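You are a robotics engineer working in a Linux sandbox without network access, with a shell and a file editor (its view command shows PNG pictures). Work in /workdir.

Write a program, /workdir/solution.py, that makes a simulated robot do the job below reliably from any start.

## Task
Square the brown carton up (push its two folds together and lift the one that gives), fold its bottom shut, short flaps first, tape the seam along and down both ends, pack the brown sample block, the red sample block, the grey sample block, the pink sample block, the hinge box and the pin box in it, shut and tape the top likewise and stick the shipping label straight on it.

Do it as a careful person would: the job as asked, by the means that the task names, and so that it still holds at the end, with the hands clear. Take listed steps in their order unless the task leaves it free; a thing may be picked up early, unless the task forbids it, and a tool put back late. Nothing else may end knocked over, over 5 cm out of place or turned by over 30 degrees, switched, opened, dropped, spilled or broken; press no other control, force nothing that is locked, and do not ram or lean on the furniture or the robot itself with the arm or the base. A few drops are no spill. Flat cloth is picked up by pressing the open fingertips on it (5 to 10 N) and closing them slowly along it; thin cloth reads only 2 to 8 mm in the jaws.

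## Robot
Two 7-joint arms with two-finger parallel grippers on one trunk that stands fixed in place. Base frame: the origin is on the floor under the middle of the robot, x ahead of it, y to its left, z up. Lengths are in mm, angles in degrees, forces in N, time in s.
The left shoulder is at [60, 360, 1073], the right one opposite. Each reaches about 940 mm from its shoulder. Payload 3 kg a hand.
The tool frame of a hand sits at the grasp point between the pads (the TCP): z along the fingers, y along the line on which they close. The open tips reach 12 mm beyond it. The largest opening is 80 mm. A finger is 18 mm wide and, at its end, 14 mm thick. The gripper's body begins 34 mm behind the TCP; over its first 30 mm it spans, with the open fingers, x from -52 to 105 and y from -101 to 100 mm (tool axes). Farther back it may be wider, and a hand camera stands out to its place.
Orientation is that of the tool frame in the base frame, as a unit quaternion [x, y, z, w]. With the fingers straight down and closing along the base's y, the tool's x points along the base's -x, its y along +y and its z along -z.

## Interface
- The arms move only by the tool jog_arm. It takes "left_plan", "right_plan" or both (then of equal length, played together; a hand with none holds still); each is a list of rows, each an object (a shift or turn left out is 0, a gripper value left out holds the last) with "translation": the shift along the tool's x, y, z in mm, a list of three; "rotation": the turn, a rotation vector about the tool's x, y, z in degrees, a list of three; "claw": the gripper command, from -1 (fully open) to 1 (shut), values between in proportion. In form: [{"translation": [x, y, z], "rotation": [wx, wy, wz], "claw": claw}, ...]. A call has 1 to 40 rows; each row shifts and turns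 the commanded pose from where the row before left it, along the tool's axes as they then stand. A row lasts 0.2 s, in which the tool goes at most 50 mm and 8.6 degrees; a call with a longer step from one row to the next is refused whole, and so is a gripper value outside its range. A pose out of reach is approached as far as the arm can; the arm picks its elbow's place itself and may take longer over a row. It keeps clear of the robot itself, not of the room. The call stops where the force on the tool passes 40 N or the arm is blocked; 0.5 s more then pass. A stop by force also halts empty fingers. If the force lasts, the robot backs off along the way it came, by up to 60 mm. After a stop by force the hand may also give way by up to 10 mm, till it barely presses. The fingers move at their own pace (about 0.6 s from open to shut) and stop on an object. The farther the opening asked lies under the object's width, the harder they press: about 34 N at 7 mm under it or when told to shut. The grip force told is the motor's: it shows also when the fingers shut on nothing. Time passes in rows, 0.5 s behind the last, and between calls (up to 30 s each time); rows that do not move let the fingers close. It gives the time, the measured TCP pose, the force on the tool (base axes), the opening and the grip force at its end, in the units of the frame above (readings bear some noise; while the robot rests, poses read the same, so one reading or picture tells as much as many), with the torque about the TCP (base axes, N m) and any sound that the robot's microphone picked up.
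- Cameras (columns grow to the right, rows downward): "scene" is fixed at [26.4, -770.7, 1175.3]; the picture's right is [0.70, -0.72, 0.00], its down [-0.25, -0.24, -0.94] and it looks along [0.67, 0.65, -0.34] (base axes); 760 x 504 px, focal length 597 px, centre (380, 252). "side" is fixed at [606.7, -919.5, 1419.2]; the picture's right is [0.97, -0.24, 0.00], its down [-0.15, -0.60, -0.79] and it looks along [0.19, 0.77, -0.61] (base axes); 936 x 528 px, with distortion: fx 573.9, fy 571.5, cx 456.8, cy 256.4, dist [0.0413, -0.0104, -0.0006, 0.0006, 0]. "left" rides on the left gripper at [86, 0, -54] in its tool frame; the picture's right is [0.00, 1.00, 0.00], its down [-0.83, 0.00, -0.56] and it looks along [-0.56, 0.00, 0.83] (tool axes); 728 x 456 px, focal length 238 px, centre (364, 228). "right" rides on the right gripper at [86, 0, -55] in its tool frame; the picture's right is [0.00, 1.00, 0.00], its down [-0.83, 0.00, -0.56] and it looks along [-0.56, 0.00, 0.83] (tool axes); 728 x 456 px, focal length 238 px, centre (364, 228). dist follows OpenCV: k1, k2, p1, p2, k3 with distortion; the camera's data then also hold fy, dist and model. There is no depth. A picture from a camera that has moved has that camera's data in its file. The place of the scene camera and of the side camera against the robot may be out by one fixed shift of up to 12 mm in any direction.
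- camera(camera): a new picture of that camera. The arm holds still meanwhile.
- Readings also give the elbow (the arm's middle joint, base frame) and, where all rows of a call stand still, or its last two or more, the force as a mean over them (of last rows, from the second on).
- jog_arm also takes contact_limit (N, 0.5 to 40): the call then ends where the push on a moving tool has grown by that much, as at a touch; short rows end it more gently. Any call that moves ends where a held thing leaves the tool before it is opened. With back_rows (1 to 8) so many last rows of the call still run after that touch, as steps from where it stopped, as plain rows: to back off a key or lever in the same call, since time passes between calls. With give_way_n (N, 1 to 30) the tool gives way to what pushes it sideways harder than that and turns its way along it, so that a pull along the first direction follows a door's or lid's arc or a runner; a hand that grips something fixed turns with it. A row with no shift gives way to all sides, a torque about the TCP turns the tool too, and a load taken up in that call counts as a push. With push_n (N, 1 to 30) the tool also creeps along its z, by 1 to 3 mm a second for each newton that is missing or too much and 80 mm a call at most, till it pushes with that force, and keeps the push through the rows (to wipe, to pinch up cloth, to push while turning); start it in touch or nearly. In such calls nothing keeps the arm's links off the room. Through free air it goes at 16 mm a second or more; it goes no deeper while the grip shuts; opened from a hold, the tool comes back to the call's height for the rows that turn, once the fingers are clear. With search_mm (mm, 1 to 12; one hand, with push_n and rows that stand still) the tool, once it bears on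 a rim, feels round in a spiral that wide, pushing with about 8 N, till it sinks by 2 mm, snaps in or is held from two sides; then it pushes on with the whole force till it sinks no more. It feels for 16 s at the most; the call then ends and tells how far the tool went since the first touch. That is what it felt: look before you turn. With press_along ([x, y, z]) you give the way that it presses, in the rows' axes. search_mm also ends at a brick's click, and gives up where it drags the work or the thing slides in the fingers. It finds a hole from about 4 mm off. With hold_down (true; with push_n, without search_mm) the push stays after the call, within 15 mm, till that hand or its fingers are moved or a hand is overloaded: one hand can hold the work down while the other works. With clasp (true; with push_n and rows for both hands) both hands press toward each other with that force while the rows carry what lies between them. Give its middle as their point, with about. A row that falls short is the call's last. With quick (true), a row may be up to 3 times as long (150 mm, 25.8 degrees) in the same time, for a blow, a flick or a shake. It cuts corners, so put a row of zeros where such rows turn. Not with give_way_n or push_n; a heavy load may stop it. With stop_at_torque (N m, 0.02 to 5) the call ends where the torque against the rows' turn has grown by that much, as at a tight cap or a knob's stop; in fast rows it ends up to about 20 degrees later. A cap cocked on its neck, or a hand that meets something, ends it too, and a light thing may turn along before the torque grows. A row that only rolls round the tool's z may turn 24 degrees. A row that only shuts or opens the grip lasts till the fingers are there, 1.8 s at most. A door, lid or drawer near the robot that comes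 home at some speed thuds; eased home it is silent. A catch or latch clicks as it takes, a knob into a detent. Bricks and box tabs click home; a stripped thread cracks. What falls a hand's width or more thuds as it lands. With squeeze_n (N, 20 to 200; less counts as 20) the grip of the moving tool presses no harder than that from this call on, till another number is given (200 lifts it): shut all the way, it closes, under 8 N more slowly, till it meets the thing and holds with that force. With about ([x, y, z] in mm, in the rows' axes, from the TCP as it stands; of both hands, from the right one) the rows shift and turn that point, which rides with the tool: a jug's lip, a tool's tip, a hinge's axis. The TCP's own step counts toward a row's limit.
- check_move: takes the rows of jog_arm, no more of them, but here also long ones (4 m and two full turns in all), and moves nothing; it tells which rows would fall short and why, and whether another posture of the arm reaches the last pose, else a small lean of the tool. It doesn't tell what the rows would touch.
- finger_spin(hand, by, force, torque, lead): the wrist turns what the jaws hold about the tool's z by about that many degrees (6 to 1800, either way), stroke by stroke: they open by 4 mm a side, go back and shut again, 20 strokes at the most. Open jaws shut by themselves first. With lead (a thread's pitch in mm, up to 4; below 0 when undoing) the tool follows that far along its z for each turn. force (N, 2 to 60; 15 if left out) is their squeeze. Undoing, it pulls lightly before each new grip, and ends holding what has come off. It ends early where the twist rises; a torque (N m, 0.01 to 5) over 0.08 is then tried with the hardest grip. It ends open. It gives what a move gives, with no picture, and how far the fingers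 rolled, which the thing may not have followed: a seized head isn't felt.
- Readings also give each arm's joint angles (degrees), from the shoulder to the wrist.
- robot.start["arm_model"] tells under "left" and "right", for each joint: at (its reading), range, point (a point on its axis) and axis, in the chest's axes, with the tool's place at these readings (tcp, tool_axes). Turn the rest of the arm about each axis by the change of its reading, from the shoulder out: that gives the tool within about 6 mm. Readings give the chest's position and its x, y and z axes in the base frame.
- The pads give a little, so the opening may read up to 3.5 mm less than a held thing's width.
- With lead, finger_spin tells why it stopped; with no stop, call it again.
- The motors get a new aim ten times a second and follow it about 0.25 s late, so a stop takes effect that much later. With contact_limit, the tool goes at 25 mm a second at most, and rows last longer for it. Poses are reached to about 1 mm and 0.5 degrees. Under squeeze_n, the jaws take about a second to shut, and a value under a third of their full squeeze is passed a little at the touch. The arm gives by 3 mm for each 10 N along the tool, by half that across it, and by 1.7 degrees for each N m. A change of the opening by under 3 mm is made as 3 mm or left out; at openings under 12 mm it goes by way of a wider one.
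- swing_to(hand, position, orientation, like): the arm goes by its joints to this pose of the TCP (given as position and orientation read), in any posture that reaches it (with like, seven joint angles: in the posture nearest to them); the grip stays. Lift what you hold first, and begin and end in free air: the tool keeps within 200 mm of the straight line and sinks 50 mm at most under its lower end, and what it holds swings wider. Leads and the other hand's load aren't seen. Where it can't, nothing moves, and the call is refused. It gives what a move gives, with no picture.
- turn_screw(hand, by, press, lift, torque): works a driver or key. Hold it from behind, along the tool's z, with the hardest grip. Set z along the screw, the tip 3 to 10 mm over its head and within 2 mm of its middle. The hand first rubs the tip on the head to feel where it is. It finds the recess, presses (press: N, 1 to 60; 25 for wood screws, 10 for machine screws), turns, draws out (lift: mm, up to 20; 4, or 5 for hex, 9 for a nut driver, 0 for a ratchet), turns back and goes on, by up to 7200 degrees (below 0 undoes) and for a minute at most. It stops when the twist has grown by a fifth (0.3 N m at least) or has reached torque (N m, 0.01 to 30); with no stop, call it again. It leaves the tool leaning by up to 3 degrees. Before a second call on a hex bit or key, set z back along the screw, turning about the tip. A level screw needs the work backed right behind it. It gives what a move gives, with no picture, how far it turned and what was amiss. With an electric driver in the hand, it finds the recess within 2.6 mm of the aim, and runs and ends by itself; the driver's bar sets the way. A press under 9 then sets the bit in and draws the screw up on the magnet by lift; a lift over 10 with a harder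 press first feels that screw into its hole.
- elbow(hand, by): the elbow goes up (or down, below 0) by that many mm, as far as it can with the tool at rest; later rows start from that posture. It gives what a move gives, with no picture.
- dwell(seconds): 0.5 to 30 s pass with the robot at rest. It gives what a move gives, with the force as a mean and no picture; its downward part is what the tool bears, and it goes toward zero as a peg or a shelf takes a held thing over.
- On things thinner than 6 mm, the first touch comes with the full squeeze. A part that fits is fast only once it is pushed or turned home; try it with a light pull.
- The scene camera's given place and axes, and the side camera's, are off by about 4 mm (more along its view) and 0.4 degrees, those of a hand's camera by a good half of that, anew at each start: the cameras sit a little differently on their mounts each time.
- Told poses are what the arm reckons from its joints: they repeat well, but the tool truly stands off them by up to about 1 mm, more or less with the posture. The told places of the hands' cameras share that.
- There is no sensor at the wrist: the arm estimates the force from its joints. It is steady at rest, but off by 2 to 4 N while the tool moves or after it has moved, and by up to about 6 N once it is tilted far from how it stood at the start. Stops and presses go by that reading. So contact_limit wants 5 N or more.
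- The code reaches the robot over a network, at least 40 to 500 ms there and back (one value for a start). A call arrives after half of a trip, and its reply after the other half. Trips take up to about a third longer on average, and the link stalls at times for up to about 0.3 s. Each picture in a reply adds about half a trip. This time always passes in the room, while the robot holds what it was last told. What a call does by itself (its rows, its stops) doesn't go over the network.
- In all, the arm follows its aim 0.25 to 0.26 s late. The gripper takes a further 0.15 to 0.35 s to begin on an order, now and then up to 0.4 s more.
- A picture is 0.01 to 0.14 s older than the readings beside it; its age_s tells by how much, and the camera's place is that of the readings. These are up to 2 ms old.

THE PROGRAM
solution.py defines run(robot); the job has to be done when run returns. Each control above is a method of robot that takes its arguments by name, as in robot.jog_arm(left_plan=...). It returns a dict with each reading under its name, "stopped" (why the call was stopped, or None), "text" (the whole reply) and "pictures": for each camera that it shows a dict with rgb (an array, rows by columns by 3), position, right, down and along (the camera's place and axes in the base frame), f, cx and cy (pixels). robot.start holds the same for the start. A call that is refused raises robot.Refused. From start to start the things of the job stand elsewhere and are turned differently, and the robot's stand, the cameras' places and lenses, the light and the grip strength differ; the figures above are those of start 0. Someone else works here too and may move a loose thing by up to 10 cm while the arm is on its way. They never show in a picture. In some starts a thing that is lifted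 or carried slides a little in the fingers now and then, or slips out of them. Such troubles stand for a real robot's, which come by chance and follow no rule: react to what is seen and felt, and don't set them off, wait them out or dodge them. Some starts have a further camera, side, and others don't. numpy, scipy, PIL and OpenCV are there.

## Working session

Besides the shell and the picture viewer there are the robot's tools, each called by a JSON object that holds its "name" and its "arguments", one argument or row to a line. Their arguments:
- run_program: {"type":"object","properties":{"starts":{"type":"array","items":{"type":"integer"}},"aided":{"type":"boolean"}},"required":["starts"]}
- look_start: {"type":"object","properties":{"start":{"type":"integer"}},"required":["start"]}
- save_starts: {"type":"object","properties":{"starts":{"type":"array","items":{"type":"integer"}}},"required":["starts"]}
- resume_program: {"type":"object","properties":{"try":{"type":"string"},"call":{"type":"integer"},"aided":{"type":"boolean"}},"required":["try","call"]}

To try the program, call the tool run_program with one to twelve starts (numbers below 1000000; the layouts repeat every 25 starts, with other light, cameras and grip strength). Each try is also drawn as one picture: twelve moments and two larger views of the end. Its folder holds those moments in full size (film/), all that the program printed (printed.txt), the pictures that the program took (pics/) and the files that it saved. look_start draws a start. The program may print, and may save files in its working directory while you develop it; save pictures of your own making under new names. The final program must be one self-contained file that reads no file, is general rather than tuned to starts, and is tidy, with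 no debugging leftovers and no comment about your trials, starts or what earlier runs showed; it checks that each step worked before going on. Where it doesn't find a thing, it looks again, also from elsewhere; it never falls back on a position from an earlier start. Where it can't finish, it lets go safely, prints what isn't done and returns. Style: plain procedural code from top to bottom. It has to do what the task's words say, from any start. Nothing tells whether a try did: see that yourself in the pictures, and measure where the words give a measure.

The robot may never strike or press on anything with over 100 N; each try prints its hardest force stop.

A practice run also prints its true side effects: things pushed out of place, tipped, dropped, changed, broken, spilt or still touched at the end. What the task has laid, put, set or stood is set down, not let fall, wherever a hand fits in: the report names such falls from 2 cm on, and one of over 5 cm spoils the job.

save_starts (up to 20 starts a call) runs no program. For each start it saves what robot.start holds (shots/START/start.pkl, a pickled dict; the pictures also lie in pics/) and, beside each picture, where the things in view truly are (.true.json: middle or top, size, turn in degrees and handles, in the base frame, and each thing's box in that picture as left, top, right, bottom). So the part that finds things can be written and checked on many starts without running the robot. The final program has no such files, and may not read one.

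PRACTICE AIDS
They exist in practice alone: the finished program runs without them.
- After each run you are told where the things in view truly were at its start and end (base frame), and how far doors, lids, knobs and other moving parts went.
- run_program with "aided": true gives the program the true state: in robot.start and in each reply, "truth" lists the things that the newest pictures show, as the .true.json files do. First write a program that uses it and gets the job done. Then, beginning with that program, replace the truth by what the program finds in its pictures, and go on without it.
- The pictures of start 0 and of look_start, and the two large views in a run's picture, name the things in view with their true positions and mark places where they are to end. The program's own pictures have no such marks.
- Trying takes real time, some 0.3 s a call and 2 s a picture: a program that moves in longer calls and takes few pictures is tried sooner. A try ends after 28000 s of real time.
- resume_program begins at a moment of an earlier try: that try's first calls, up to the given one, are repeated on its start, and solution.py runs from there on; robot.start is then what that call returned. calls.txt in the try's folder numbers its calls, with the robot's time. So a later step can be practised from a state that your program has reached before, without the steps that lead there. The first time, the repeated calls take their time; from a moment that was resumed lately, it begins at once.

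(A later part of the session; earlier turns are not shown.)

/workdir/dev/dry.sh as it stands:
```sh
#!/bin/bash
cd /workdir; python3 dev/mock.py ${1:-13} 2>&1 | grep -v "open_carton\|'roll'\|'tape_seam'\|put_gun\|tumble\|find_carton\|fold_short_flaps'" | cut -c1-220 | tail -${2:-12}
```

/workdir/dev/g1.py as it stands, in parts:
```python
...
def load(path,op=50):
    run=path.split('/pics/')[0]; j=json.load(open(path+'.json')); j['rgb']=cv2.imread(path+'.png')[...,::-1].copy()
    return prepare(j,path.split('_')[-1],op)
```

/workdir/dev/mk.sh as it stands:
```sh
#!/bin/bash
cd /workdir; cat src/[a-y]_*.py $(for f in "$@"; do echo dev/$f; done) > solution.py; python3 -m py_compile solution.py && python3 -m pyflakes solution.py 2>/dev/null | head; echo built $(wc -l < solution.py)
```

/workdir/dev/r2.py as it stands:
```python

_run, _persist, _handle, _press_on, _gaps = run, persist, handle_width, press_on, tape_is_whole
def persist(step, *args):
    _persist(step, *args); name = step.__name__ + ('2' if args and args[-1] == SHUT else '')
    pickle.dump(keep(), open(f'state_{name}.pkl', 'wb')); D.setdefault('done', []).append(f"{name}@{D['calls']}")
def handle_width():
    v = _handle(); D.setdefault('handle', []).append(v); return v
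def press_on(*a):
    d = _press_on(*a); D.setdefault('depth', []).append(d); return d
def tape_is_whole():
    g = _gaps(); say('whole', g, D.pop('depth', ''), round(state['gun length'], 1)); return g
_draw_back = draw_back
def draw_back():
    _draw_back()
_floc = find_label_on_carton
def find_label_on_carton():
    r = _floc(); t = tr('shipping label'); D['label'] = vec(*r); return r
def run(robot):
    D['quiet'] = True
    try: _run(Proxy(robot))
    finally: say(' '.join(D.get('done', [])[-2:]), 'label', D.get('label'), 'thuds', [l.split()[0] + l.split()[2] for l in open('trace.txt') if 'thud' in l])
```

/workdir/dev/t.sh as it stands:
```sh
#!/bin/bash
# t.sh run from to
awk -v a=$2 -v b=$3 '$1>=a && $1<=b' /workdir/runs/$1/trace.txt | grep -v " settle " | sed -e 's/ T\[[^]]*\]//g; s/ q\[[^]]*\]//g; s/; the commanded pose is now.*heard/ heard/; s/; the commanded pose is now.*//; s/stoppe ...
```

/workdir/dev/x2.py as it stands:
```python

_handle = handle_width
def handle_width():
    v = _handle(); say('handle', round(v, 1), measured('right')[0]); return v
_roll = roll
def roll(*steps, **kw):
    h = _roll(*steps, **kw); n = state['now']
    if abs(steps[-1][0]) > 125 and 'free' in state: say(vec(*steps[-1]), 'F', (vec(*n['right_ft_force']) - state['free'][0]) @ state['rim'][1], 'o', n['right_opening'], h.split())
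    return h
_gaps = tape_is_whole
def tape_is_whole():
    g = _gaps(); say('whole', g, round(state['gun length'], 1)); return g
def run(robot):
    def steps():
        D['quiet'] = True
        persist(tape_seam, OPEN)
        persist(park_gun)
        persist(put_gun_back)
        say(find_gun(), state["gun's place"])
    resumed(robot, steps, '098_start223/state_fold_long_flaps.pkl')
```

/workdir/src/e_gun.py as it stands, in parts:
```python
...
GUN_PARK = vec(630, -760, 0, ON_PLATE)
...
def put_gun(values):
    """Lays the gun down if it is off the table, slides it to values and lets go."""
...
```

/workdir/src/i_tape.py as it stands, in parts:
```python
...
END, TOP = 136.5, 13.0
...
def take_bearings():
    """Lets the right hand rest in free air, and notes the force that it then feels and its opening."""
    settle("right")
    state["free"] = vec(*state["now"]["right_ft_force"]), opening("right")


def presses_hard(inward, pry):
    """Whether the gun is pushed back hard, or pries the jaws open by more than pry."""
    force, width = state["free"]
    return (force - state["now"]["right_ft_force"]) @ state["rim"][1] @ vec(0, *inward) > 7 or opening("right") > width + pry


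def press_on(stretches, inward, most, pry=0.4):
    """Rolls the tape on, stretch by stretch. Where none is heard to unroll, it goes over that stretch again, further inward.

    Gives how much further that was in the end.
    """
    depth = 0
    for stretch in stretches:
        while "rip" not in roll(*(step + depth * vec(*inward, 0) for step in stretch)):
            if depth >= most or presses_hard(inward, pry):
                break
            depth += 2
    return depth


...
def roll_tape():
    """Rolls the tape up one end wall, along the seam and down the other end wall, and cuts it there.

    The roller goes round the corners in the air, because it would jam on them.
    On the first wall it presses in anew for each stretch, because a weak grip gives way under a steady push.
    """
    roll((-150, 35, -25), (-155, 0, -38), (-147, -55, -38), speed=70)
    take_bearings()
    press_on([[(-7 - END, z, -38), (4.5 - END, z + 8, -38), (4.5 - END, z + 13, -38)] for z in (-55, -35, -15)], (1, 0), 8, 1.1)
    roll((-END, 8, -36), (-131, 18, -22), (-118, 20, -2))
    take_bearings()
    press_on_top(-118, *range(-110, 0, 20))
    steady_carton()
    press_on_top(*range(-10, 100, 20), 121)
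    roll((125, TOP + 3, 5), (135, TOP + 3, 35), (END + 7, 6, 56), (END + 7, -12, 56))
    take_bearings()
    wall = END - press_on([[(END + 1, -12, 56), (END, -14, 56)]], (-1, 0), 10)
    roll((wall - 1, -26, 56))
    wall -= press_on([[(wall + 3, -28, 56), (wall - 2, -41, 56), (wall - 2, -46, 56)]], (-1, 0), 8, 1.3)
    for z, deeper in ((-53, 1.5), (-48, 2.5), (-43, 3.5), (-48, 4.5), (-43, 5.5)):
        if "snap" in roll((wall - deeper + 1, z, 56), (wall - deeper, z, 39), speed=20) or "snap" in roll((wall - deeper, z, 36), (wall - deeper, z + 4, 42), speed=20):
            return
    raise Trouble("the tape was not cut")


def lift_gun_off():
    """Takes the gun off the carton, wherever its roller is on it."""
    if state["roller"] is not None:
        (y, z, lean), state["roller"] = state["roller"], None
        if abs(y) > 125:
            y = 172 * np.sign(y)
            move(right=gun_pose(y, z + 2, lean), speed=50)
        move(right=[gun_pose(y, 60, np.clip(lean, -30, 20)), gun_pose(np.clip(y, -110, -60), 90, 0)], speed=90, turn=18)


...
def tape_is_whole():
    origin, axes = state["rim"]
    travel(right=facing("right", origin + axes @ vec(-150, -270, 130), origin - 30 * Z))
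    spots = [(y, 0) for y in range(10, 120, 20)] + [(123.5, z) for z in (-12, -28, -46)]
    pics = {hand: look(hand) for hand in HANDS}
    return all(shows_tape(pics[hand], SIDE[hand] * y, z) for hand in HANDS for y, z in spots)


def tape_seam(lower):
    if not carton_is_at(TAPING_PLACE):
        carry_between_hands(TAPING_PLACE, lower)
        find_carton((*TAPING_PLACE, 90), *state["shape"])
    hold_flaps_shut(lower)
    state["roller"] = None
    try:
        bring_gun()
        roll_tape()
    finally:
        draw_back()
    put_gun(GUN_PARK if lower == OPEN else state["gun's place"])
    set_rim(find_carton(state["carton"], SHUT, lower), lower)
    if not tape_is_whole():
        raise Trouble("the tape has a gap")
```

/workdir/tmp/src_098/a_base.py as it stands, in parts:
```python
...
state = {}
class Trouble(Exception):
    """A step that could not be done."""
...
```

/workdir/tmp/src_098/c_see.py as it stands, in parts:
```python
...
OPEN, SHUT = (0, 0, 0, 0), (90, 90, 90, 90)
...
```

```bash
cd /workdir && bash dev/t.sh 102_start223 150 341 200 | grep "carry_gun\|let_gun\|close_on\|thud" | cut -c1-120; bash dev/t.sh 101_start222 20 31 200 | cut -c1-120; bash dev/t.sh 104_start223 15 25 200;  python3 - <<'E'
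import pickle,glob,numpy as np
np.set_printoptions(precision=1,suppress=True)
for f in sorted(glob.glob('/workdir/runs/102_start223/carton*.pkl')): print(f[-7:-4], pickle.load(open(f,'rb'))['v'][:4])
E
```

```text
157 591.1 carry_gun [693, -599, 896] F[-1.0, -1.9, -4.7] o22.0  
158 598.7 carry_gun [694, -761, 774] F[-1.5, -0.5, -1.4] o22.0  
159 599.9 let_gun_go [694, -761, 772] F[-1.5, -0.5, -0.9] o50.2  
160 601.2 let_gun_go [693, -760, 891] F[-1.0, -1.6, -2.2] o50.2  
183 637.0 close_on_gun [701, -761, 853] F[1.2, -3.0, -0.3] o49.8  
184 638.0 close_on_gun [702, -762, 808] F[-1.6, -1.1, -0.9] o49.8  
185 640.0 close_on_gun [701, -762, 773] F[-1.8, -1.2, 0.2] o49.8  
186 641.7 close_on_gun [702, -762, 773] F[-0.8, -2.4, 0.9] o22.0  
188 651.2 carry_gun [702, -591, 935] F[-1.6, -1.0, -6.8] o22.0  
189 653.5 carry_gun [720, -579, 975] F[-0.1, 0.5, -5.8] o22.0  
191 660.0 carry_gun [758, -388, 1146] F[-2.0, 1.5, -4.1] o22.0  
237 774.3 carry_gun [695, -597, 904] F[-0.5, -2.8, -4.9] o22.0  
238 782.9 carry_gun [695, -761, 776] F[-3.7, -0.7, -0.6] o22.0  
239 784.8 let_gun_go [695, -761, 776] F[-2.7, -1.8, -1.6] o50.2  
240 786.2 let_gun_go [694, -760, 894] F[-0.8, -0.8, 0.0] o50.2  
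263 824.4 close_on_gun [699, -761, 852] F[-0.7, -0.7, -0.6] o49.8  
264 826.2 close_on_gun [698, -761, 806] F[-0.1, -2.8, -1.2] o49.8  
265 828.2 close_on_gun [698, -761, 772] F[-0.4, -3.4, -1.4] o49.8  
266 829.9 close_on_gun [698, -761, 771] F[-0.1, -3.0, -1.8] o22.0  
268 837.6 carry_gun [683, -604, 870] F[-0.9, -0.3, 0.3] o0.0  32 (right hand): LEFT
269 838.5 carry_gun [626, -203, 943] F[-5.1, 0.5, 17.0] o36.1  
270 839.9 let_gun_go [682, -604, 870] F[-0.2, -1.0, 0.2] o49.8  
271 840.9 let_gun_go [682, -604, 890] F[-2.4, -0.9, -1.1] o49.8  
276 853.7 close_on_gun [674, -572, 852] F[-1.3, -0.6, -1.6] o49.8  
277 854.7 close_on_gun [674, -572, 806] F[0.4, 1.0, -1.1] o49.8  
278 856.7 close_on_gun [674, -572, 772] F[0.7, -0.2, -0.3] o49.8  
279 859.3 close_on_gun [674, -572, 771] F[0.6, 0.0, -0.6] o22.0  
281 867.4 carry_gun [720, -579, 976] F[-0.3, -1.0, -5.8] o22.0  
283 873.4 carry_gun [765, -385, 1146] F[-2.3, 0.4, -4.2] o22.0  
330 987.8 carry_gun [695, -598, 904] F[-1.7, -0.6, -5.0] o22.0  
331 995.6 carry_gun [694, -760, 776] F[-1.0, -1.7, -1.3] o22.0  
332 996.8 let_gun_go [694, -760, 775] F[-1.0, -1.5, -0.4] o50.2  
333 998.2 let_gun_go [694, -760, 894] F[-1.5, -0.7, -1.5] o50.2  
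21 800.4 draw_back [698, -145, 970] F[0.3, -3.1, -0.1] o0.0  
22 803.8 draw_back [636, 103, 1111] F[-0.7, -3.6, -1.5] o0.0  
23 805.6 lift_gun_off [489, -108, 1048] F[3.2, -0.4, -6.6] o23.0  
24 812.0 lift_gun_off [755, -308, 1192] F[3.5, -1.4, -5.3] o22.1  
25 820.9 carry_gun [693, -597, 908] F[1.4, -0.8, -5.6] o22.1  
26 828.9 carry_gun [692, -761, 780] F[1.5, 1.3, -2.6] o22.1  
27 830.3 let_gun_go [692, -761, 780] F[1.0, 0.0, 0.1] o49.9  
28 831.9 let_gun_go [692, -760, 898] F[2.8, 0.8, -0.4] o49.9  
29 835.5 find_carton [626, -22, 1136] F[-0.1, -1.0, 0.7] o0.0 | [623, -490, 1147] F[3.6, -1.3, 0.2] o49.9  
16 379.4 carry_gun [720, -580, 1077] F[0.2, 0.7, -4.5] o22.0  
17 381.1 carry_gun [721, -581, 976] F[-1.1, 0.9, -5.7] o22.0  
19 383.2 carry_gun [708, -589, 950] F[-0.7, -0.5, -3.6] o22.0  
21 384.7 carry_gun [700, -594, 929] F[-0.7, -2.0, -0.3] o0.0  3 (right hand): LEFT
22 385.7 carry_gun [610, 94, 1117] F[-3.0, -0.3, 2.2] o0.0  
24 387.0 let_gun_go [700, -594, 929] F[-0.7, -2.0, -0.2] o50.2  
25 395.6 find_carton [624, -29, 1142] F[-1.3, -1.1, -0.5] o0.0 | [634, -505, 1126] F[-0.6, -2.5, -1.4] o50.2  
009 [ 684.6 -263.6   56.2   88.1]
073 [ 691.3 -257.9   57.2   87. ]
081 [ 691.2 -258.    56.9   86.9]
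091 [ 683.8 -270.8   47.8   88.6]
100 [ 684.9 -272.9   47.2   88.1]
163 [ 691.1 -267.8   48.6   88.9]
171 [ 691.1 -267.7   48.7   89.1]
180 [ 692.  -269.8   49.    88.4]
243 [ 697.9 -264.2   48.9   89. ]
251 [ 697.8 -264.5   48.7   89.4]
260 [ 698.7 -266.8   49.6   88.5]
336 [ 704.3 -265.1   50.    89.1]
```

```bash
cd /workdir && python3 - <<'E'
p='src/i_tape.py'; s=open(p).read()
old=s[s.index("    roll((125, TOP + 3, 5), (135, TOP + 3, 35)"):s.index('def lift_gun_off')]
new='''    roll((125, TOP + 3, 5), (135, TOP + 3, 35), (END + 7, 6, 56), (END + 7, -12, 72))
    take_bearings()
    wall = END - press_on([[(END + 1, -12, 72), (END, -14, 72)]], (-1, 0), 10, 1.1)
    wall -= press_on([[(wall - 1, -20, 72), (wall - 1.5, -38, 72)]], (-1, 0), 8, 1.3, speed=12)
    roll((wall + 1, -43, 52))
    for deeper in range(1, 14, 2):
        if "snap" in roll((wall - deeper + 2, -43, 46), (wall - deeper, -43, 38), speed=20) or presses_hard((-1, 0), 2):
            break


'''
s=s.replace(old,new)
s=s.replace('''def press_on(stretches, inward, most, pry=0.4):''','''def press_on(stretches, inward, most, pry=0.4, **options):''')
s=s.replace('''for step in stretch)):''','''for step in stretch), **options):''')
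s=s.replace('''    On the first wall it presses in anew for each stretch, because a weak grip gives way under a steady push.
''','''    A weak grip gives way under a steady push with a long lever. So the roller is pressed in anew for each stretch of
    the first wall, and the gun points nearly straight at the second.
''')
s=s.replace('''def tape_is_whole():
''','''def tape_is_whole(depths):
    """Whether tape shows all along the seam, and on both end walls at these depths under the rim."""
''').replace("[(123.5, z) for z in (-12, -28, -46)]","[(123.5, -depth) for depth in depths]")
s=s.replace('''    put_gun(GUN_PARK if lower == OPEN else state["gun's place"])
''','''    parted = "snap" in state["heard"]
    put_gun(GUN_PARK if lower == OPEN else state["gun's place"])
''')
s=s.replace('''    if not tape_is_whole():
        raise Trouble("the tape has a gap")''','''    passes = state["passes", lower] = state.get(("passes", lower), 0) + 1
    if not tape_is_whole((12, 28, 46) if passes < 3 else (12, 28)) or not parted:
        raise Trouble("the tape has a gap" if parted else "the tape was not cut")''')
open(p,'w').write(s)
for f in ('dev/x2.py','dev/r2.py'):
    t=open(f).read(); t=t.replace("def tape_is_whole():","def tape_is_whole(*a):").replace("g = _gaps()","g = _gaps(*a)").replace("def press_on(*a):\n    d = _press_on(*a)","def press_on(*a, **k):\n    d = _press_on(*a, **k)").replace("abs(steps[-1][0]) > 125","(abs(steps[-1][0]) > 125 or steps[-1][2] > 30)"); open(f,'w').write(t)
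E
tail -c 400 src/i_tape.py; bash dev/mk.sh dbg.py r2.py && bash dev/dry.sh 13 3; bash dev/mk.sh dbg.py x2.py
```

```text
 parted = "snap" in state["heard"]
    put_gun(GUN_PARK if lower == OPEN else state["gun's place"])
    set_rim(find_carton(state["carton"], SHUT, lower), lower)
    passes = state["passes", lower] = state.get(("passes", lower), 0) + 1
    if not tape_is_whole((12, 28, 46) if passes < 3 else (12, 28)) or not parted:
        raise Trouble("the tape has a gap" if parted else "the tape was not cut")
built 1930
    if not tape_is_whole((12, 28, 46) if passes < 3 else (12, 28)) or not parted:
           ~~~~~~~~~~~~~^^^^^^^^^^^^^^^^^^^^^^^^^^^^^^^^^^^^^^^^^^
TypeError: <lambda>() takes 0 positional arguments but 1 was given
built 1929
```

```bash
cd /workdir && grep -n "tape_is_whole" dev/stubs.py dev/mock.py; sed -i 's/\(tape_is_whole.*\)lambda:/\1lambda *a:/' dev/stubs.py dev/mock.py; bash dev/mk.sh dbg.py r2.py && bash dev/dry.sh 13 3; bash dev/mk.sh dbg.py x2.py
```

```text
dev/stubs.py:27:_tg = S.tape_is_whole
dev/stubs.py:28:S.tape_is_whole = lambda: _tg() or True
built 1930
  File "/workdir/solution.py", line 1920, in tape_is_whole
    g = _gaps(*a); say('whole', g, D.pop('depth', ''), round(state['gun length'], 1)); return g
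TypeError: tape_is_whole() missing 1 required positional argument: 'depths'
built 1929
```

```bash
cd /workdir && sed -i 's/_tg() or True/_tg(*a) or True/' dev/stubs.py; bash dev/mk.sh dbg.py r2.py && bash dev/dry.sh 13 3; bash dev/mk.sh dbg.py x2.py
```

```text
built 1930
   WARN ('bring_item', 1096) left limit [  -9.   37.   -9. -115.   12.  151. -162.] at [625. 165. 770.]
[392 780s] whole False [0, 0, 0, 0, 0] 175.0
The carton is packed, taped and labelled.
built 1929
```

```bash
cd /workdir && bash dev/mk.sh dbg.py r2.py
```

```text
built 1930
```

{"name": "run_program", "arguments": {
  "starts": [222,223,206,212,201,219,210],
  "aided": true
}}

```text
start 222: the program ran to its end; ended at 1231 s after 551 calls; force stops 2, the hardest at 40 N; side effects: none; picture: runs/105_start222/film.png
truly, at the start (base frame, mm): brown carton middle [735.0, -205.0, 742.0], turned -90.0 degrees; sample block middle [580.0, -14.0, 751.0], turned 14.0 degrees; brown carton inside top [690.0, -205.0, 828.0], turned -90.0 degrees; sample block middle [579.0, 80.0, 751.0], turned -1.0 degrees; sample block middle [672.0, 195.0, 751.0], turned 164.0 degrees; sample block middle [775.0, 88.0, 751.0], turned -119.0 degrees; hinge box middle [761.0, -5.0, 756.0], turned -88.0 degrees; pin box middle [696.0, -14.0, 756.0], turned -80.0 degrees; shipping label middle [865.0, 25.0, 815.0], turned -90.0 degrees; brown carton front bottom flap middle [641.0, -205.0, 742.0], turned to 0.0 degrees (shut 90.0, open 0.0); brown carton left bottom flap middle [645.0, -170.0, 749.0], turned to 0.0 degrees (shut 90.0, open 0.0); brown carton back bottom flap middle [641.0, -375.0, 752.0], turned to 0.0 degrees (shut 90.0, open 0.0); brown carton right bottom flap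 middle [645.0, -410.0, 745.0], turned to -0.0 degrees (shut 90.0, open 0.0); brown carton left wall middle [735.0, -170.0, 749.0], turned to 2.0 degrees (shut 90.0, open 0.0); brown carton back wall middle [735.0, -375.0, 752.0], turned to 178.0 degrees (shut 90.0, open 0.0); brown carton right wall middle [735.0, -411.0, 745.0], turned to 2.0 degrees (shut 90.0, open 0.0)
truly, at the end (base frame, mm): brown carton middle [693.0, -262.0, 792.0], turned -55.0 degrees; sample block middle [657.0, -289.0, 754.0], turned 36.0 degrees; brown carton inside top [622.0, -313.0, 748.0], turned -55.0 degrees; sample block middle [588.0, -338.0, 755.0], turned -145.0 degrees; sample block middle [658.0, -288.0, 776.0], turned 34.0 degrees; sample block middle [588.0, -338.0, 776.0], turned -145.0 degrees; hinge box middle [656.0, -288.0, 803.0], turned -144.0 degrees; pin box middle [589.0, -337.0, 803.0], turned -144.0 degrees; shipping label middle [592.0, -339.0, 845.0], turned -145.0 degrees; red tape gun middle [745.0, -625.0, 769.0], turned 10.0 degrees; brown carton left top flap middle [580.0, -250.0, 838.0], turned to 91.9 degrees (shut 90.0, open 0.0); brown carton right wall middle [695.0, -415.0, 792.0], turned to 87.7 degrees (shut 90.0, open 0.0); brown carton right top flap middle [669.0, -380.0, 838.0], turned to 91.1 degrees (shut 90.0, open 0.0); brown carton front top flap middle [658.0, -287.0, 843.0], turned to 90.2 degrees (shut 90.0, open 0.0); brown carton left wall middle [554.0, -216.0, 792.0], turned to 87.7 degrees (shut 90.0, open 0.0); brown carton right bottom flap middle [669.0, -380.0, 745.0], turned to 89.7 degrees (shut 90.0, open 0.0)
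truly, parts that move: brown carton front bottom flap turns from 90 (shut) to 0 (open) degrees: 0 at the start, 0 to 90.3 on the way, 90 at the end; brown carton left bottom flap turns from 90 (shut) to 0 (open) degrees: 0 at the start, -0.5 to 172 on the way, 89.7 at the end; brown carton back bottom flap turns from 90 (shut) to 0 (open) degrees: 0 at the start, -2.5 to 90.3 on the way, 90 at the end; brown carton right bottom flap turns from 90 (shut) to 0 (open) degrees: -0 at the start, -0.5 to 172 on the way, 89.7 at the end; brown carton left wall turns from 90 (shut) to 0 (open) degrees: 2 at the start, 2 to 94.9 on the way, 87.7 at the end; brown carton back wall turns from 90 (shut) to 0 (open) degrees: 178 at the start, 85.1 to 178 on the way, 92.3 at the end; brown carton right wall turns from 90 (shut) to 0 (open) degrees: 2 at the start, 2 to 94.9 on the way, 87.7 at the end; brown carton back top flap turns from 90 (shut) to 0 (open) degrees: 0 at the start, 0 to 90.3 on the way, 90.2 at the end
[219 482s] whole True [0, 0, 0, 0, 0] 170.4
[487 1082s] whole True [0, 0, 0, 2, 0] 177.7
press_label: stopped in row 13 (right hand): the force on the tool passed its limit at 40 N (the readings are from after the stop); the commanded pose is now the measured one
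The carton is packed, taped and labelled.
[551 1230s] press_label@549 put_gun_back@551 label [-40.2  -0.6  -0.3] thuds []

start 223: the program ran to its end; ended at 1034 s after 502 calls; force stops 0; side effects: none; picture: runs/105_start223/film.png
truly, at the start (base frame, mm): brown carton middle [765.0, -216.0, 742.0], turned -90.0 degrees; sample block middle [649.0, 92.0, 751.0], turned -85.0 degrees; brown carton inside top [720.0, -216.0, 828.0], turned -90.0 degrees; sample block middle [725.0, 97.0, 751.0], turned -74.0 degrees; sample block middle [736.0, 212.0, 751.0], turned 95.0 degrees; sample block middle [723.0, -18.0, 751.0], turned 82.0 degrees; hinge box middle [631.0, 192.0, 756.0], turned 66.0 degrees; pin box middle [851.0, 167.0, 756.0], turned 33.0 degrees; shipping label middle [806.0, 10.0, 815.0], turned -90.0 degrees; brown carton front bottom flap middle [671.0, -216.0, 742.0], turned to 0.0 degrees (shut 90.0, open 0.0); brown carton left bottom flap middle [675.0, -181.0, 749.0], turned to 0.0 degrees (shut 90.0, open 0.0); brown carton back bottom flap middle [670.0, -386.0, 752.0], turned to 0.0 degrees (shut 90.0, open 0.0); brown carton right bottom flap middle [674.0, -421.0, 745.0], turned to -0.0 degrees (shut 90.0, open 0.0); brown carton left wall middle [765.0, -181.0, 749.0], turned to 2.0 degrees (shut 90.0, open 0.0); brown carton back wall middle [764.0, -386.0, 752.0], turned to 178.0 degrees (shut 90.0, open 0.0); brown carton right wall middle [764.0, -421.0, 745.0], turned to 2.0 degrees (shut 90.0, open 0.0)
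truly, at the end (base frame, mm): brown carton middle [693.0, -263.0, 792.0], turned -55.0 degrees; sample block middle [658.0, -291.0, 754.0], turned -145.0 degrees; brown carton inside top [623.0, -314.0, 748.0], turned -55.0 degrees; sample block middle [587.0, -340.0, 754.0], turned -146.0 degrees; sample block middle [660.0, -291.0, 776.0], turned 34.0 degrees; sample block middle [587.0, -340.0, 776.0], turned -146.0 degrees; hinge box middle [659.0, -292.0, 803.0], turned 34.0 degrees; pin box middle [587.0, -339.0, 803.0], turned -146.0 degrees; shipping label middle [594.0, -345.0, 845.0], turned -145.0 degrees; red tape gun middle [761.0, -612.0, 769.0], turned 23.0 degrees; brown carton left top flap middle [580.0, -251.0, 839.0], turned to 90.3 degrees (shut 90.0, open 0.0); brown carton right wall middle [695.0, -416.0, 792.0], turned to 87.7 degrees (shut 90.0, open 0.0); brown carton front top flap middle [658.0, -288.0, 843.0], turned to 90.2 degrees (shut 90.0, open 0.0); brown carton right top flap middle [669.0, -381.0, 839.0], turned to 90.2 degrees (shut 90.0, open 0.0); brown carton left wall middle [554.0, -217.0, 792.0], turned to 87.7 degrees (shut 90.0, open 0.0); brown carton back top flap middle [591.0, -344.0, 843.0], turned to 90.2 degrees (shut 90.0, open 0.0)
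truly, parts that move: brown carton front bottom flap turns from 90 (shut) to 0 (open) degrees: 0 at the start, 0 to 90.3 on the way, 90 at the end; brown carton left bottom flap turns from 90 (shut) to 0 (open) degrees: 0 at the start, -0.2 to 172 on the way, 89.7 at the end; brown carton back bottom flap turns from 90 (shut) to 0 (open) degrees: 0 at the start, -2.5 to 90.3 on the way, 90 at the end; brown carton right bottom flap turns from 90 (shut) to 0 (open) degrees: -0 at the start, -0.3 to 172 on the way, 89.7 at the end; brown carton left wall turns from 90 (shut) to 0 (open) degrees: 2 at the start, 2 to 93.7 on the way, 87.7 at the end; brown carton back wall turns from 90 (shut) to 0 (open) degrees: 178 at the start, 86.3 to 178 on the way, 92.3 at the end; brown carton right wall turns from 90 (shut) to 0 (open) degrees: 2 at the start, 2 to 93.7 on the way, 87.7 at the end; brown carton right top flap turns from 90 (shut) to 0 (open) degrees: -0 at the start, -0 to 171.8 on the way, 90.2 at the end
[193 415s] whole True [0, 0, 0, 2, 2] 179.5
[454 934s] whole True [0, 0, 0, 0, 0] 179.4
The carton is packed, taped and labelled.
[502 1034s] press_label@500 put_gun_back@502 label [-39.1  -5.6  -1. ] thuds []

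start 206: the program ran to its end; ended at 1068 s after 559 calls; force stops 3, the hardest at 44 N; side effects: none; picture: runs/105_start206/film.png
truly, at the start (base frame, mm): brown carton middle [709.0, -138.0, 742.0], turned -91.0 degrees; sample block middle [591.0, 50.0, 751.0], turned 172.0 degrees; brown carton inside top [665.0, -137.0, 828.0], turned -91.0 degrees; sample block middle [595.0, 133.0, 751.0], turned 22.0 degrees; sample block middle [685.0, 45.0, 751.0], turned -105.0 degrees; sample block middle [683.0, 146.0, 751.0], turned -80.0 degrees; hinge box middle [776.0, 91.0, 756.0], turned -72.0 degrees; pin box middle [764.0, 193.0, 756.0], turned 126.0 degrees; shipping label middle [869.0, 68.0, 815.0], turned -99.0 degrees; brown carton front bottom flap middle [615.0, -135.0, 742.0], turned to 0.0 degrees (shut 90.0, open 0.0); brown carton left bottom flap middle [620.0, -100.0, 749.0], turned to 0.0 degrees (shut 90.0, open 0.0); brown carton back bottom flap middle [611.0, -305.0, 752.0], turned to 0.0 degrees (shut 90.0, open 0.0); brown carton left wall middle [710.0, -103.0, 749.0], turned to 2.0 degrees (shut 90.0, open 0.0); brown carton right bottom flap middle [614.0, -341.0, 745.0], turned to -0.0 degrees (shut 90.0, open 0.0); brown carton back wall middle [705.0, -307.0, 752.0], turned to 178.0 degrees (shut 90.0, open 0.0); brown carton right wall middle [704.0, -343.0, 745.0], turned to 2.0 degrees (shut 90.0, open 0.0)
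truly, at the end (base frame, mm): brown carton middle [750.0, -194.0, 792.0], turned -43.0 degrees; sample block middle [719.0, -227.0, 754.0], turned 48.0 degrees; brown carton inside top [691.0, -258.0, 748.0], turned -43.0 degrees; sample block middle [662.0, -288.0, 754.0], turned -133.0 degrees; sample block middle [721.0, -226.0, 776.0], turned 47.0 degrees; sample block middle [661.0, -289.0, 776.0], turned 47.0 degrees; hinge box middle [720.0, -226.0, 803.0], turned 47.0 degrees; pin box middle [662.0, -290.0, 803.0], turned 47.0 degrees; shipping label middle [869.0, 68.0, 815.0], turned -99.0 degrees; brown carton left top flap middle [636.0, -205.0, 839.0], turned to 90.8 degrees (shut 90.0, open 0.0); brown carton front top flap middle [720.0, -226.0, 843.0], turned to 90.3 degrees (shut 90.0, open 0.0); brown carton back top flap middle [666.0, -294.0, 843.0], turned to 90.3 degrees (shut 90.0, open 0.0); brown carton right top flap middle [750.0, -315.0, 839.0], turned to 90.8 degrees (shut 90.0, open 0.0); brown carton left wall middle [604.0, -177.0, 792.0], turned to 87.7 degrees (shut 90.0, open 0.0); red tape gun middle [652.0, -525.0, 827.0], turned 139.0 degrees; brown carton right wall middle [782.0, -343.0, 792.0], turned to 87.7 degrees (shut 90.0, open 0.0)
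truly, parts that move: brown carton front bottom flap turns from 90 (shut) to 0 (open) degrees: 0 at the start, 0 to 90.3 on the way, 90 at the end; brown carton left bottom flap turns from 90 (shut) to 0 (open) degrees: 0 at the start, -0.4 to 172 on the way, 89.7 at the end; brown carton back bottom flap turns from 90 (shut) to 0 (open) degrees: 0 at the start, -2.9 to 90.3 on the way, 90 at the end; brown carton left wall turns from 90 (shut) to 0 (open) degrees: 2 at the start, 2 to 95.8 on the way, 87.7 at the end; brown carton right bottom flap turns from 90 (shut) to 0 (open) degrees: -0 at the start, -0.3 to 172 on the way, 89.7 at the end; brown carton back wall turns from 90 (shut) to 0 (open) degrees: 178 at the start, 84.1 to 178 on the way, 92.3 at the end; brown carton right wall turns from 90 (shut) to 0 (open) degrees: 2 at the start, 2 to 95.9 on the way, 87.7 at the end; brown carton right top flap turns from 90 (shut) to 0 (open) degrees: -0 at the start, -0.2 to 172 on the way, 90.8 at the end
[153 329s] whole True [0, 0, 0, 0, 0] 174.1
tape_seam: stopped in row 39 (right hand): the force on the tool passed its limit at 44 N (the readings are from after the stop); the commanded pose is now the measured one
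tape_seam: the shut carton was not found
tape_seam: the shut carton was not found
tape_seam: the shut carton was not found
Stopped, because it went wrong four times. Not done: tape the top, carry it to the labelling place, take the label, lay it on the carton, press it down, put the tape gun back.
[559 1068s] fold_short_flaps2@442 fold_long_flaps2@449 label None thuds ['353bring_item', '510carry_gun']

start 212: the program ran to its end; ended at 1064 s after 523 calls; force stops 0; side effects: none; picture: runs/105_start212/film.png
truly, at the start (base frame, mm): brown carton middle [730.0, -267.0, 742.0], turned -72.0 degrees; sample block middle [575.0, -89.0, 751.0], turned 75.0 degrees; brown carton inside top [688.0, -281.0, 828.0], turned -72.0 degrees; sample block middle [607.0, 88.0, 751.0], turned 0.0 degrees; sample block middle [667.0, -14.0, 751.0], turned -15.0 degrees; sample block middle [625.0, 175.0, 751.0], turned 117.0 degrees; hinge box middle [765.0, -40.0, 756.0], turned -92.0 degrees; pin box middle [783.0, 129.0, 756.0], turned -101.0 degrees; shipping label middle [861.0, -14.0, 815.0], turned -106.0 degrees; brown carton left bottom flap middle [634.0, -262.0, 749.0], turned to 0.0 degrees (shut 90.0, open 0.0); brown carton front bottom flap middle [641.0, -296.0, 742.0], turned to 0.0 degrees (shut 90.0, open 0.0); brown carton left wall middle [719.0, -234.0, 749.0], turned to 2.0 degrees (shut 90.0, open 0.0); brown carton back bottom flap middle [694.0, -458.0, 752.0], turned to 0.0 degrees (shut 90.0, open 0.0); brown carton left top flap middle [805.0, -206.0, 749.0], turned to 0.0 degrees (shut 90.0, open 0.0); label feeder middle [886.0, -22.0, 777.0], turned -106.0 degrees; brown carton right bottom flap middle [708.0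, -490.0, 745.0], turned to -0.0 degrees (shut 90.0, open 0.0)
truly, at the end (base frame, mm): brown carton middle [693.0, -261.0, 792.0], turned -54.0 degrees; sample block middle [658.0, -289.0, 754.0], turned -144.0 degrees; brown carton inside top [622.0, -311.0, 748.0], turned -54.0 degrees; sample block middle [589.0, -338.0, 755.0], turned -144.0 degrees; sample block middle [659.0, -287.0, 776.0], turned -144.0 degrees; sample block middle [589.0, -339.0, 776.0], turned 36.0 degrees; hinge box middle [658.0, -289.0, 803.0], turned 36.0 degrees; pin box middle [590.0, -338.0, 803.0], turned -144.0 degrees; shipping label middle [595.0, -344.0, 845.0], turned -145.0 degrees; red tape gun middle [776.0, -624.0, 769.0], turned 8.0 degrees; brown carton right wall middle [695.0, -413.0, 792.0], turned to 87.7 degrees (shut 90.0, open 0.0); brown carton left top flap middle [580.0, -249.0, 839.0], turned to 90.7 degrees (shut 90.0, open 0.0); brown carton right top flap middle [669.0, -379.0, 838.0], turned to 91.0 degrees (shut 90.0, open 0.0); brown carton front top flap middle [658.0, -286.0, 843.0], turned to 90.2 degrees (shut 90.0, open 0.0); brown carton left wall middle [553.0, -215.0, 792.0], turned to 87.7 degrees (shut 90.0, open 0.0); brown carton right bottom flap middle [669.0, -379.0, 745.0], turned to 89.7 degrees (shut 90.0, open 0.0)
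truly, parts that move: brown carton left bottom flap turns from 90 (shut) to 0 (open) degrees: 0 at the start, 0 to 172 on the way, 89.7 at the end; brown carton front bottom flap turns from 90 (shut) to 0 (open) degrees: 0 at the start, 0 to 90.3 on the way, 90 at the end; brown carton left wall turns from 90 (shut) to 0 (open) degrees: 2 at the start, 2 to 94.4 on the way, 87.7 at the end; brown carton back bottom flap turns from 90 (shut) to 0 (open) degrees: 0 at the start, -2.6 to 90.3 on the way, 90 at the end; brown carton left top flap turns from 90 (shut) to 0 (open) degrees: 0 at the start, -0.3 to 172 on the way, 90.7 at the end; brown carton right bottom flap turns from 90 (shut) to 0 (open) degrees: -0 at the start, -0 to 172 on the way, 89.7 at the end; brown carton back wall turns from 90 (shut) to 0 (open) degrees: 178 at the start, 85.6 to 178 on the way, 92.3 at the end; brown carton right wall turns from 90 (shut) to 0 (open) degrees: 2 at the start, 2 to 94.4 on the way, 87.7 at the end
[237 472s] whole True [0, 0, 0, 4, 0] 170.6
[475 959s] whole True [0, 0, 0, 2, 0] 171.8
The carton is packed, taped and labelled.
[523 1064s] press_label@521 put_gun_back@523 label [-40.   -4.8  -0.5] thuds []

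start 201: the program ran to its end; ended at 1042 s after 534 calls; force stops 0; side effects: none; picture: runs/105_start201/film.png
truly, at the start (base frame, mm): brown carton middle [727.0, -328.0, 742.0], turned -88.0 degrees; sample block middle [571.0, -135.0, 751.0], turned -106.0 degrees; brown carton inside top [682.0, -329.0, 828.0], turned -88.0 degrees; sample block middle [770.0, -91.0, 751.0], turned -147.0 degrees; sample block middle [658.0, -111.0, 751.0], turned -88.0 degrees; sample block middle [627.0, 151.0, 751.0], turned -64.0 degrees; hinge box middle [778.0, 61.0, 756.0], turned -68.0 degrees; pin box middle [634.0, -6.0, 756.0], turned -92.0 degrees; shipping label middle [891.0, -122.0, 815.0], turned -64.0 degrees; brown carton left bottom flap middle [635.0, -296.0, 749.0], turned to 0.0 degrees (shut 90.0, open 0.0); brown carton front bottom flap middle [633.0, -331.0, 742.0], turned to 0.0 degrees (shut 90.0, open 0.0); brown carton left wall middle [725.0, -292.0, 749.0], turned to 2.0 degrees (shut 90.0, open 0.0); brown carton back bottom flap middle [639.0, -501.0, 752.0], turned to 0.0 degrees (shut 90.0, open 0.0); brown carton right bottom flap middle [644.0, -536.0, 745.0], turned to -0.0 degrees (shut 90.0, open 0.0); brown carton back wall middle [733.0, -497.0, 752.0], turned to 178.0 degrees (shut 90.0, open 0.0); brown carton left top flap middle [815.0, -289.0, 749.0], turned to 0.0 degrees (shut 90.0, open 0.0)
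truly, at the end (base frame, mm): brown carton middle [697.0, -269.0, 792.0], turned -56.0 degrees; sample block middle [662.0, -295.0, 754.0], turned -147.0 degrees; brown carton inside top [626.0, -318.0, 748.0], turned -56.0 degrees; sample block middle [592.0, -344.0, 755.0], turned -146.0 degrees; sample block middle [664.0, -295.0, 776.0], turned 33.0 degrees; sample block middle [590.0, -344.0, 777.0], turned -146.0 degrees; hinge box middle [662.0, -295.0, 803.0], turned 34.0 degrees; pin box middle [593.0, -342.0, 804.0], turned -146.0 degrees; shipping label middle [661.0, -297.0, 845.0], turned 35.0 degrees; red tape gun middle [756.0, -691.0, 769.0], turned 18.0 degrees; brown carton left top flap middle [584.0, -255.0, 839.0], turned to 90.2 degrees (shut 90.0, open 0.0); brown carton left wall middle [558.0, -220.0, 792.0], turned to 87.7 degrees (shut 90.0, open 0.0); brown carton front top flap middle [662.0, -293.0, 843.0], turned to 90.2 degrees (shut 90.0, open 0.0); brown carton back top flap middle [594.0, -348.0, 843.0], turned to 90.2 degrees (shut 90.0, open 0.0); brown carton right wall middle [697.0, -421.0, 792.0], turned to 87.7 degrees (shut 90.0, open 0.0); brown carton left bottom flap middle [584.0, -255.0, 745.0], turned to 89.7 degrees (shut 90.0, open 0.0)
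truly, parts that move: brown carton left bottom flap turns from 90 (shut) to 0 (open) degrees: 0 at the start, 0 to 172 on the way, 89.7 at the end; brown carton front bottom flap turns from 90 (shut) to 0 (open) degrees: 0 at the start, 0 to 90.3 on the way, 90 at the end; brown carton left wall turns from 90 (shut) to 0 (open) degrees: 2 at the start, 2 to 94.3 on the way, 87.7 at the end; brown carton back bottom flap turns from 90 (shut) to 0 (open) degrees: 0 at the start, -2.6 to 90.3 on the way, 90 at the end; brown carton right bottom flap turns from 90 (shut) to 0 (open) degrees: -0 at the start, -0.1 to 172 on the way, 89.7 at the end; brown carton back wall turns from 90 (shut) to 0 (open) degrees: 178 at the start, 85.7 to 178 on the way, 92.3 at the end; brown carton left top flap turns from 90 (shut) to 0 (open) degrees: 0 at the start, -0.5 to 172 on the way, 90.2 at the end; brown carton right wall turns from 90 (shut) to 0 (open) degrees: 2 at the start, 2 to 94.3 on the way, 87.7 at the end
[235 459s] whole True [0, 0, 0, 2, 0] 171.4
[485 942s] whole True [0, 0, 0, 2, 0] 171.7
The carton is packed, taped and labelled.
[534 1042s] press_label@532 put_gun_back@534 label [42.7  0.5  1.1] thuds ['349bring_item']

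start 219: the program ran to its end; ended at 902 s after 454 calls; force stops 1, the hardest at 40 N; side effects: sp gun is still touched; picture: runs/105_start219/film.png
truly, at the start (base frame, mm): brown carton middle [735.0, -205.0, 742.0], turned -90.0 degrees; sample block middle [676.0, 193.0, 751.0], turned 142.0 degrees; brown carton inside top [690.0, -205.0, 828.0], turned -90.0 degrees; sample block middle [601.0, 100.0, 751.0], turned -92.0 degrees; sample block middle [671.0, -40.0, 751.0], turned 82.0 degrees; sample block middle [681.0, 100.0, 751.0], turned -88.0 degrees; hinge box middle [752.0, -21.0, 756.0], turned 2.0 degrees; pin box middle [775.0, 76.0, 756.0], turned 134.0 degrees; shipping label middle [865.0, 25.0, 815.0], turned -90.0 degrees; brown carton front bottom flap middle [641.0, -205.0, 742.0], turned to 0.0 degrees (shut 90.0, open 0.0); brown carton left bottom flap middle [645.0, -170.0, 749.0], turned to 0.0 degrees (shut 90.0, open 0.0); brown carton back bottom flap middle [641.0, -375.0, 752.0], turned to 0.0 degrees (shut 90.0, open 0.0); brown carton right bottom flap middle [645.0, -410.0, 745.0], turned to -0.0 degrees (shut 90.0, open 0.0); brown carton left wall middle [735.0, -170.0, 749.0], turned to 2.0 degrees (shut 90.0, open 0.0); brown carton back wall middle [735.0, -375.0, 752.0], turned to 178.0 degrees (shut 90.0, open 0.0); brown carton right wall middle [735.0, -410.0, 745.0], turned to 2.0 degrees (shut 90.0, open 0.0)
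truly, at the end (base frame, mm): brown carton middle [745.0, -195.0, 792.0], turned -41.0 degrees; sample block middle [717.0, -230.0, 754.0], turned -131.0 degrees; brown carton inside top [688.0, -260.0, 748.0], turned -41.0 degrees; sample block middle [661.0, -293.0, 754.0], turned 49.0 degrees; sample block middle [718.0, -230.0, 776.0], turned 48.0 degrees; sample block middle [661.0, -294.0, 776.0], turned -132.0 degrees; hinge box middle [717.0, -230.0, 803.0], turned 48.0 degrees; pin box middle [661.0, -294.0, 803.0], turned 49.0 degrees; shipping label middle [865.0, 25.0, 815.0], turned -90.0 degrees; red tape gun middle [729.0, -593.0, 769.0], turned -135.0 degrees; brown carton right wall middle [782.0, -343.0, 792.0], turned to 87.8 degrees (shut 90.0, open 0.0); brown carton right bottom flap middle [749.0, -316.0, 745.0], turned to 89.7 degrees (shut 90.0, open 0.0); brown carton back wall middle [636.0, -330.0, 792.0], turned to 92.2 degrees (shut 90.0, open 0.0); brown carton right top flap middle [749.0, -316.0, 839.0], turned to 90.6 degrees (shut 90.0, open 0.0); brown carton back bottom flap middle [664.0, -297.0, 742.0], turned to 90.0 degrees (shut 90.0, open 0.0); brown carton back top flap middle [659.0, -304.0, 869.0], turned to 53.4 degrees (shut 90.0, open 0.0)
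truly, parts that move: brown carton front bottom flap turns from 90 (shut) to 0 (open) degrees: 0 at the start, 0 to 90.3 on the way, 90 at the end; brown carton left bottom flap turns from 90 (shut) to 0 (open) degrees: 0 at the start, 0 to 172 on the way, 89.7 at the end; brown carton back bottom flap turns from 90 (shut) to 0 (open) degrees: 0 at the start, -3.1 to 90.3 on the way, 90 at the end; brown carton right bottom flap turns from 90 (shut) to 0 (open) degrees: -0 at the start, -0.2 to 172 on the way, 89.7 at the end; brown carton left wall turns from 90 (shut) to 0 (open) degrees: 2 at the start, 2 to 94 on the way, 87.8 at the end; brown carton back wall turns from 90 (shut) to 0 (open) degrees: 178 at the start, 86 to 178 on the way, 92.2 at the end; brown carton right wall turns from 90 (shut) to 0 (open) degrees: 2 at the start, 2 to 94 on the way, 87.8 at the end; brown carton back top flap turns from 90 (shut) to 0 (open) degrees: 0 at the start, 0 to 90.3 on the way, 53.4 at the end
[202 425s] whole True [0, 0, 0, 0, 0] 173.1
tape_seam: right hand out of reach, approached as far as the arm can: row 14 (row 14: joint 7 at its end (1 is at the shoulder); short by 6.0 mm and 3.0 degrees)
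Stopped, because right hand out of reach, approached as far as the arm can: row 1 (row 1: joint 7 at its end (1 is at the shoulder); short by 6.0 mm and 4.0 degrees). Not done: tape the top, carry it to the labelling place, take the label, lay it on the carton, press it down, put the tape gun back.
[454 902s] fold_short_flaps2@399 fold_long_flaps2@406 label None thuds ['438carry_gun']

start 210: the program ran to its end; ended at 1129 s after 495 calls; force stops 0; side effects: none; picture: runs/105_start210/film.png
truly, at the start (base frame, mm): brown carton middle [711.0, -150.0, 742.0], turned -84.0 degrees; sample block middle [588.0, 148.0, 751.0], turned 8.0 degrees; brown carton inside top [667.0, -155.0, 828.0], turned -84.0 degrees; sample block middle [708.0, 277.0, 751.0], turned 64.0 degrees; sample block middle [619.0, 32.0, 751.0], turned -85.0 degrees; sample block middle [611.0, 264.0, 751.0], turned -4.0 degrees; hinge box middle [751.0, 130.0, 756.0], turned -81.0 degrees; pin box middle [870.0, 239.0, 756.0], turned 147.0 degrees; shipping label middle [844.0, 101.0, 815.0], turned -100.0 degrees; brown carton front bottom flap middle [618.0, -160.0, 742.0], turned to 0.0 degrees (shut 90.0, open 0.0); brown carton left bottom flap middle [618.0, -125.0, 749.0], turned to 0.0 degrees (shut 90.0, open 0.0); brown carton back bottom flap middle [636.0, -329.0, 752.0], turned to 0.0 degrees (shut 90.0, open 0.0); brown carton left wall middle [708.0, -115.0, 749.0], turned to 2.0 degrees (shut 90.0, open 0.0); brown carton back wall middle [729.0, -319.0, 752.0], turned to 178.0 degrees (shut 90.0, open 0.0); brown carton right bottom flap middle [643.0, -363.0, 745.0], turned to -0.0 degrees (shut 90.0, open 0.0); brown carton right wall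 middle [733.0, -354.0, 745.0], turned to 2.0 degrees (shut 90.0, open 0.0)
truly, at the end (base frame, mm): brown carton middle [697.0, -263.0, 792.0], turned -55.0 degrees; sample block middle [662.0, -292.0, 754.0], turned 36.0 degrees; brown carton inside top [626.0, -313.0, 748.0], turned -55.0 degrees; sample block middle [591.0, -344.0, 755.0], turned 36.0 degrees; sample block middle [654.0, -299.0, 776.0], turned 35.0 degrees; sample block middle [591.0, -342.0, 776.0], turned -145.0 degrees; hinge box middle [662.0, -293.0, 803.0], turned -145.0 degrees; pin box middle [591.0, -342.0, 803.0], turned 35.0 degrees; shipping label middle [593.0, -342.0, 845.0], turned -145.0 degrees; red tape gun middle [810.0, -544.0, 769.0], turned 8.0 degrees; brown carton right wall middle [697.0, -416.0, 792.0], turned to 87.7 degrees (shut 90.0, open 0.0); brown carton right top flap middle [671.0, -381.0, 838.0], turned to 92.1 degrees (shut 90.0, open 0.0); brown carton left top flap middle [583.0, -250.0, 838.0], turned to 92.0 degrees (shut 90.0, open 0.0); brown carton back top flap middle [594.0, -344.0, 843.0], turned to 90.2 degrees (shut 90.0, open 0.0); brown carton left wall middle [557.0, -216.0, 792.0], turned to 87.7 degrees (shut 90.0, open 0.0); brown carton front top flap middle [661.0, -288.0, 843.0], turned to 90.2 degrees (shut 90.0, open 0.0)
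truly, parts that move: brown carton front bottom flap turns from 90 (shut) to 0 (open) degrees: 0 at the start, 0 to 90.3 on the way, 90 at the end; brown carton left bottom flap turns from 90 (shut) to 0 (open) degrees: 0 at the start, 0 to 172 on the way, 89.7 at the end; brown carton back bottom flap turns from 90 (shut) to 0 (open) degrees: 0 at the start, -2.6 to 90.4 on the way, 90 at the end; brown carton left wall turns from 90 (shut) to 0 (open) degrees: 2 at the start, 2 to 94.3 on the way, 87.7 at the end; brown carton back wall turns from 90 (shut) to 0 (open) degrees: 178 at the start, 85.7 to 178 on the way, 92.3 at the end; brown carton right bottom flap turns from 90 (shut) to 0 (open) degrees: -0 at the start, -0 to 172 on the way, 89.7 at the end; brown carton right wall turns from 90 (shut) to 0 (open) degrees: 2 at the start, 2 to 94.3 on the way, 87.7 at the end; brown carton right top flap turns from 90 (shut) to 0 (open) degrees: -0 at the start, -0.3 to 172 on the way, 92.1 at the end
[154 376s] whole True [0, 0, 0, 2, 0] 175.0
[447 1016s] whole True [0, 0, 0, 2, 0] 173.6
The carton is packed, taped and labelled.
[495 1128s] press_label@493 put_gun_back@495 label [-42.5   0.5  -0.3] thuds []
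```

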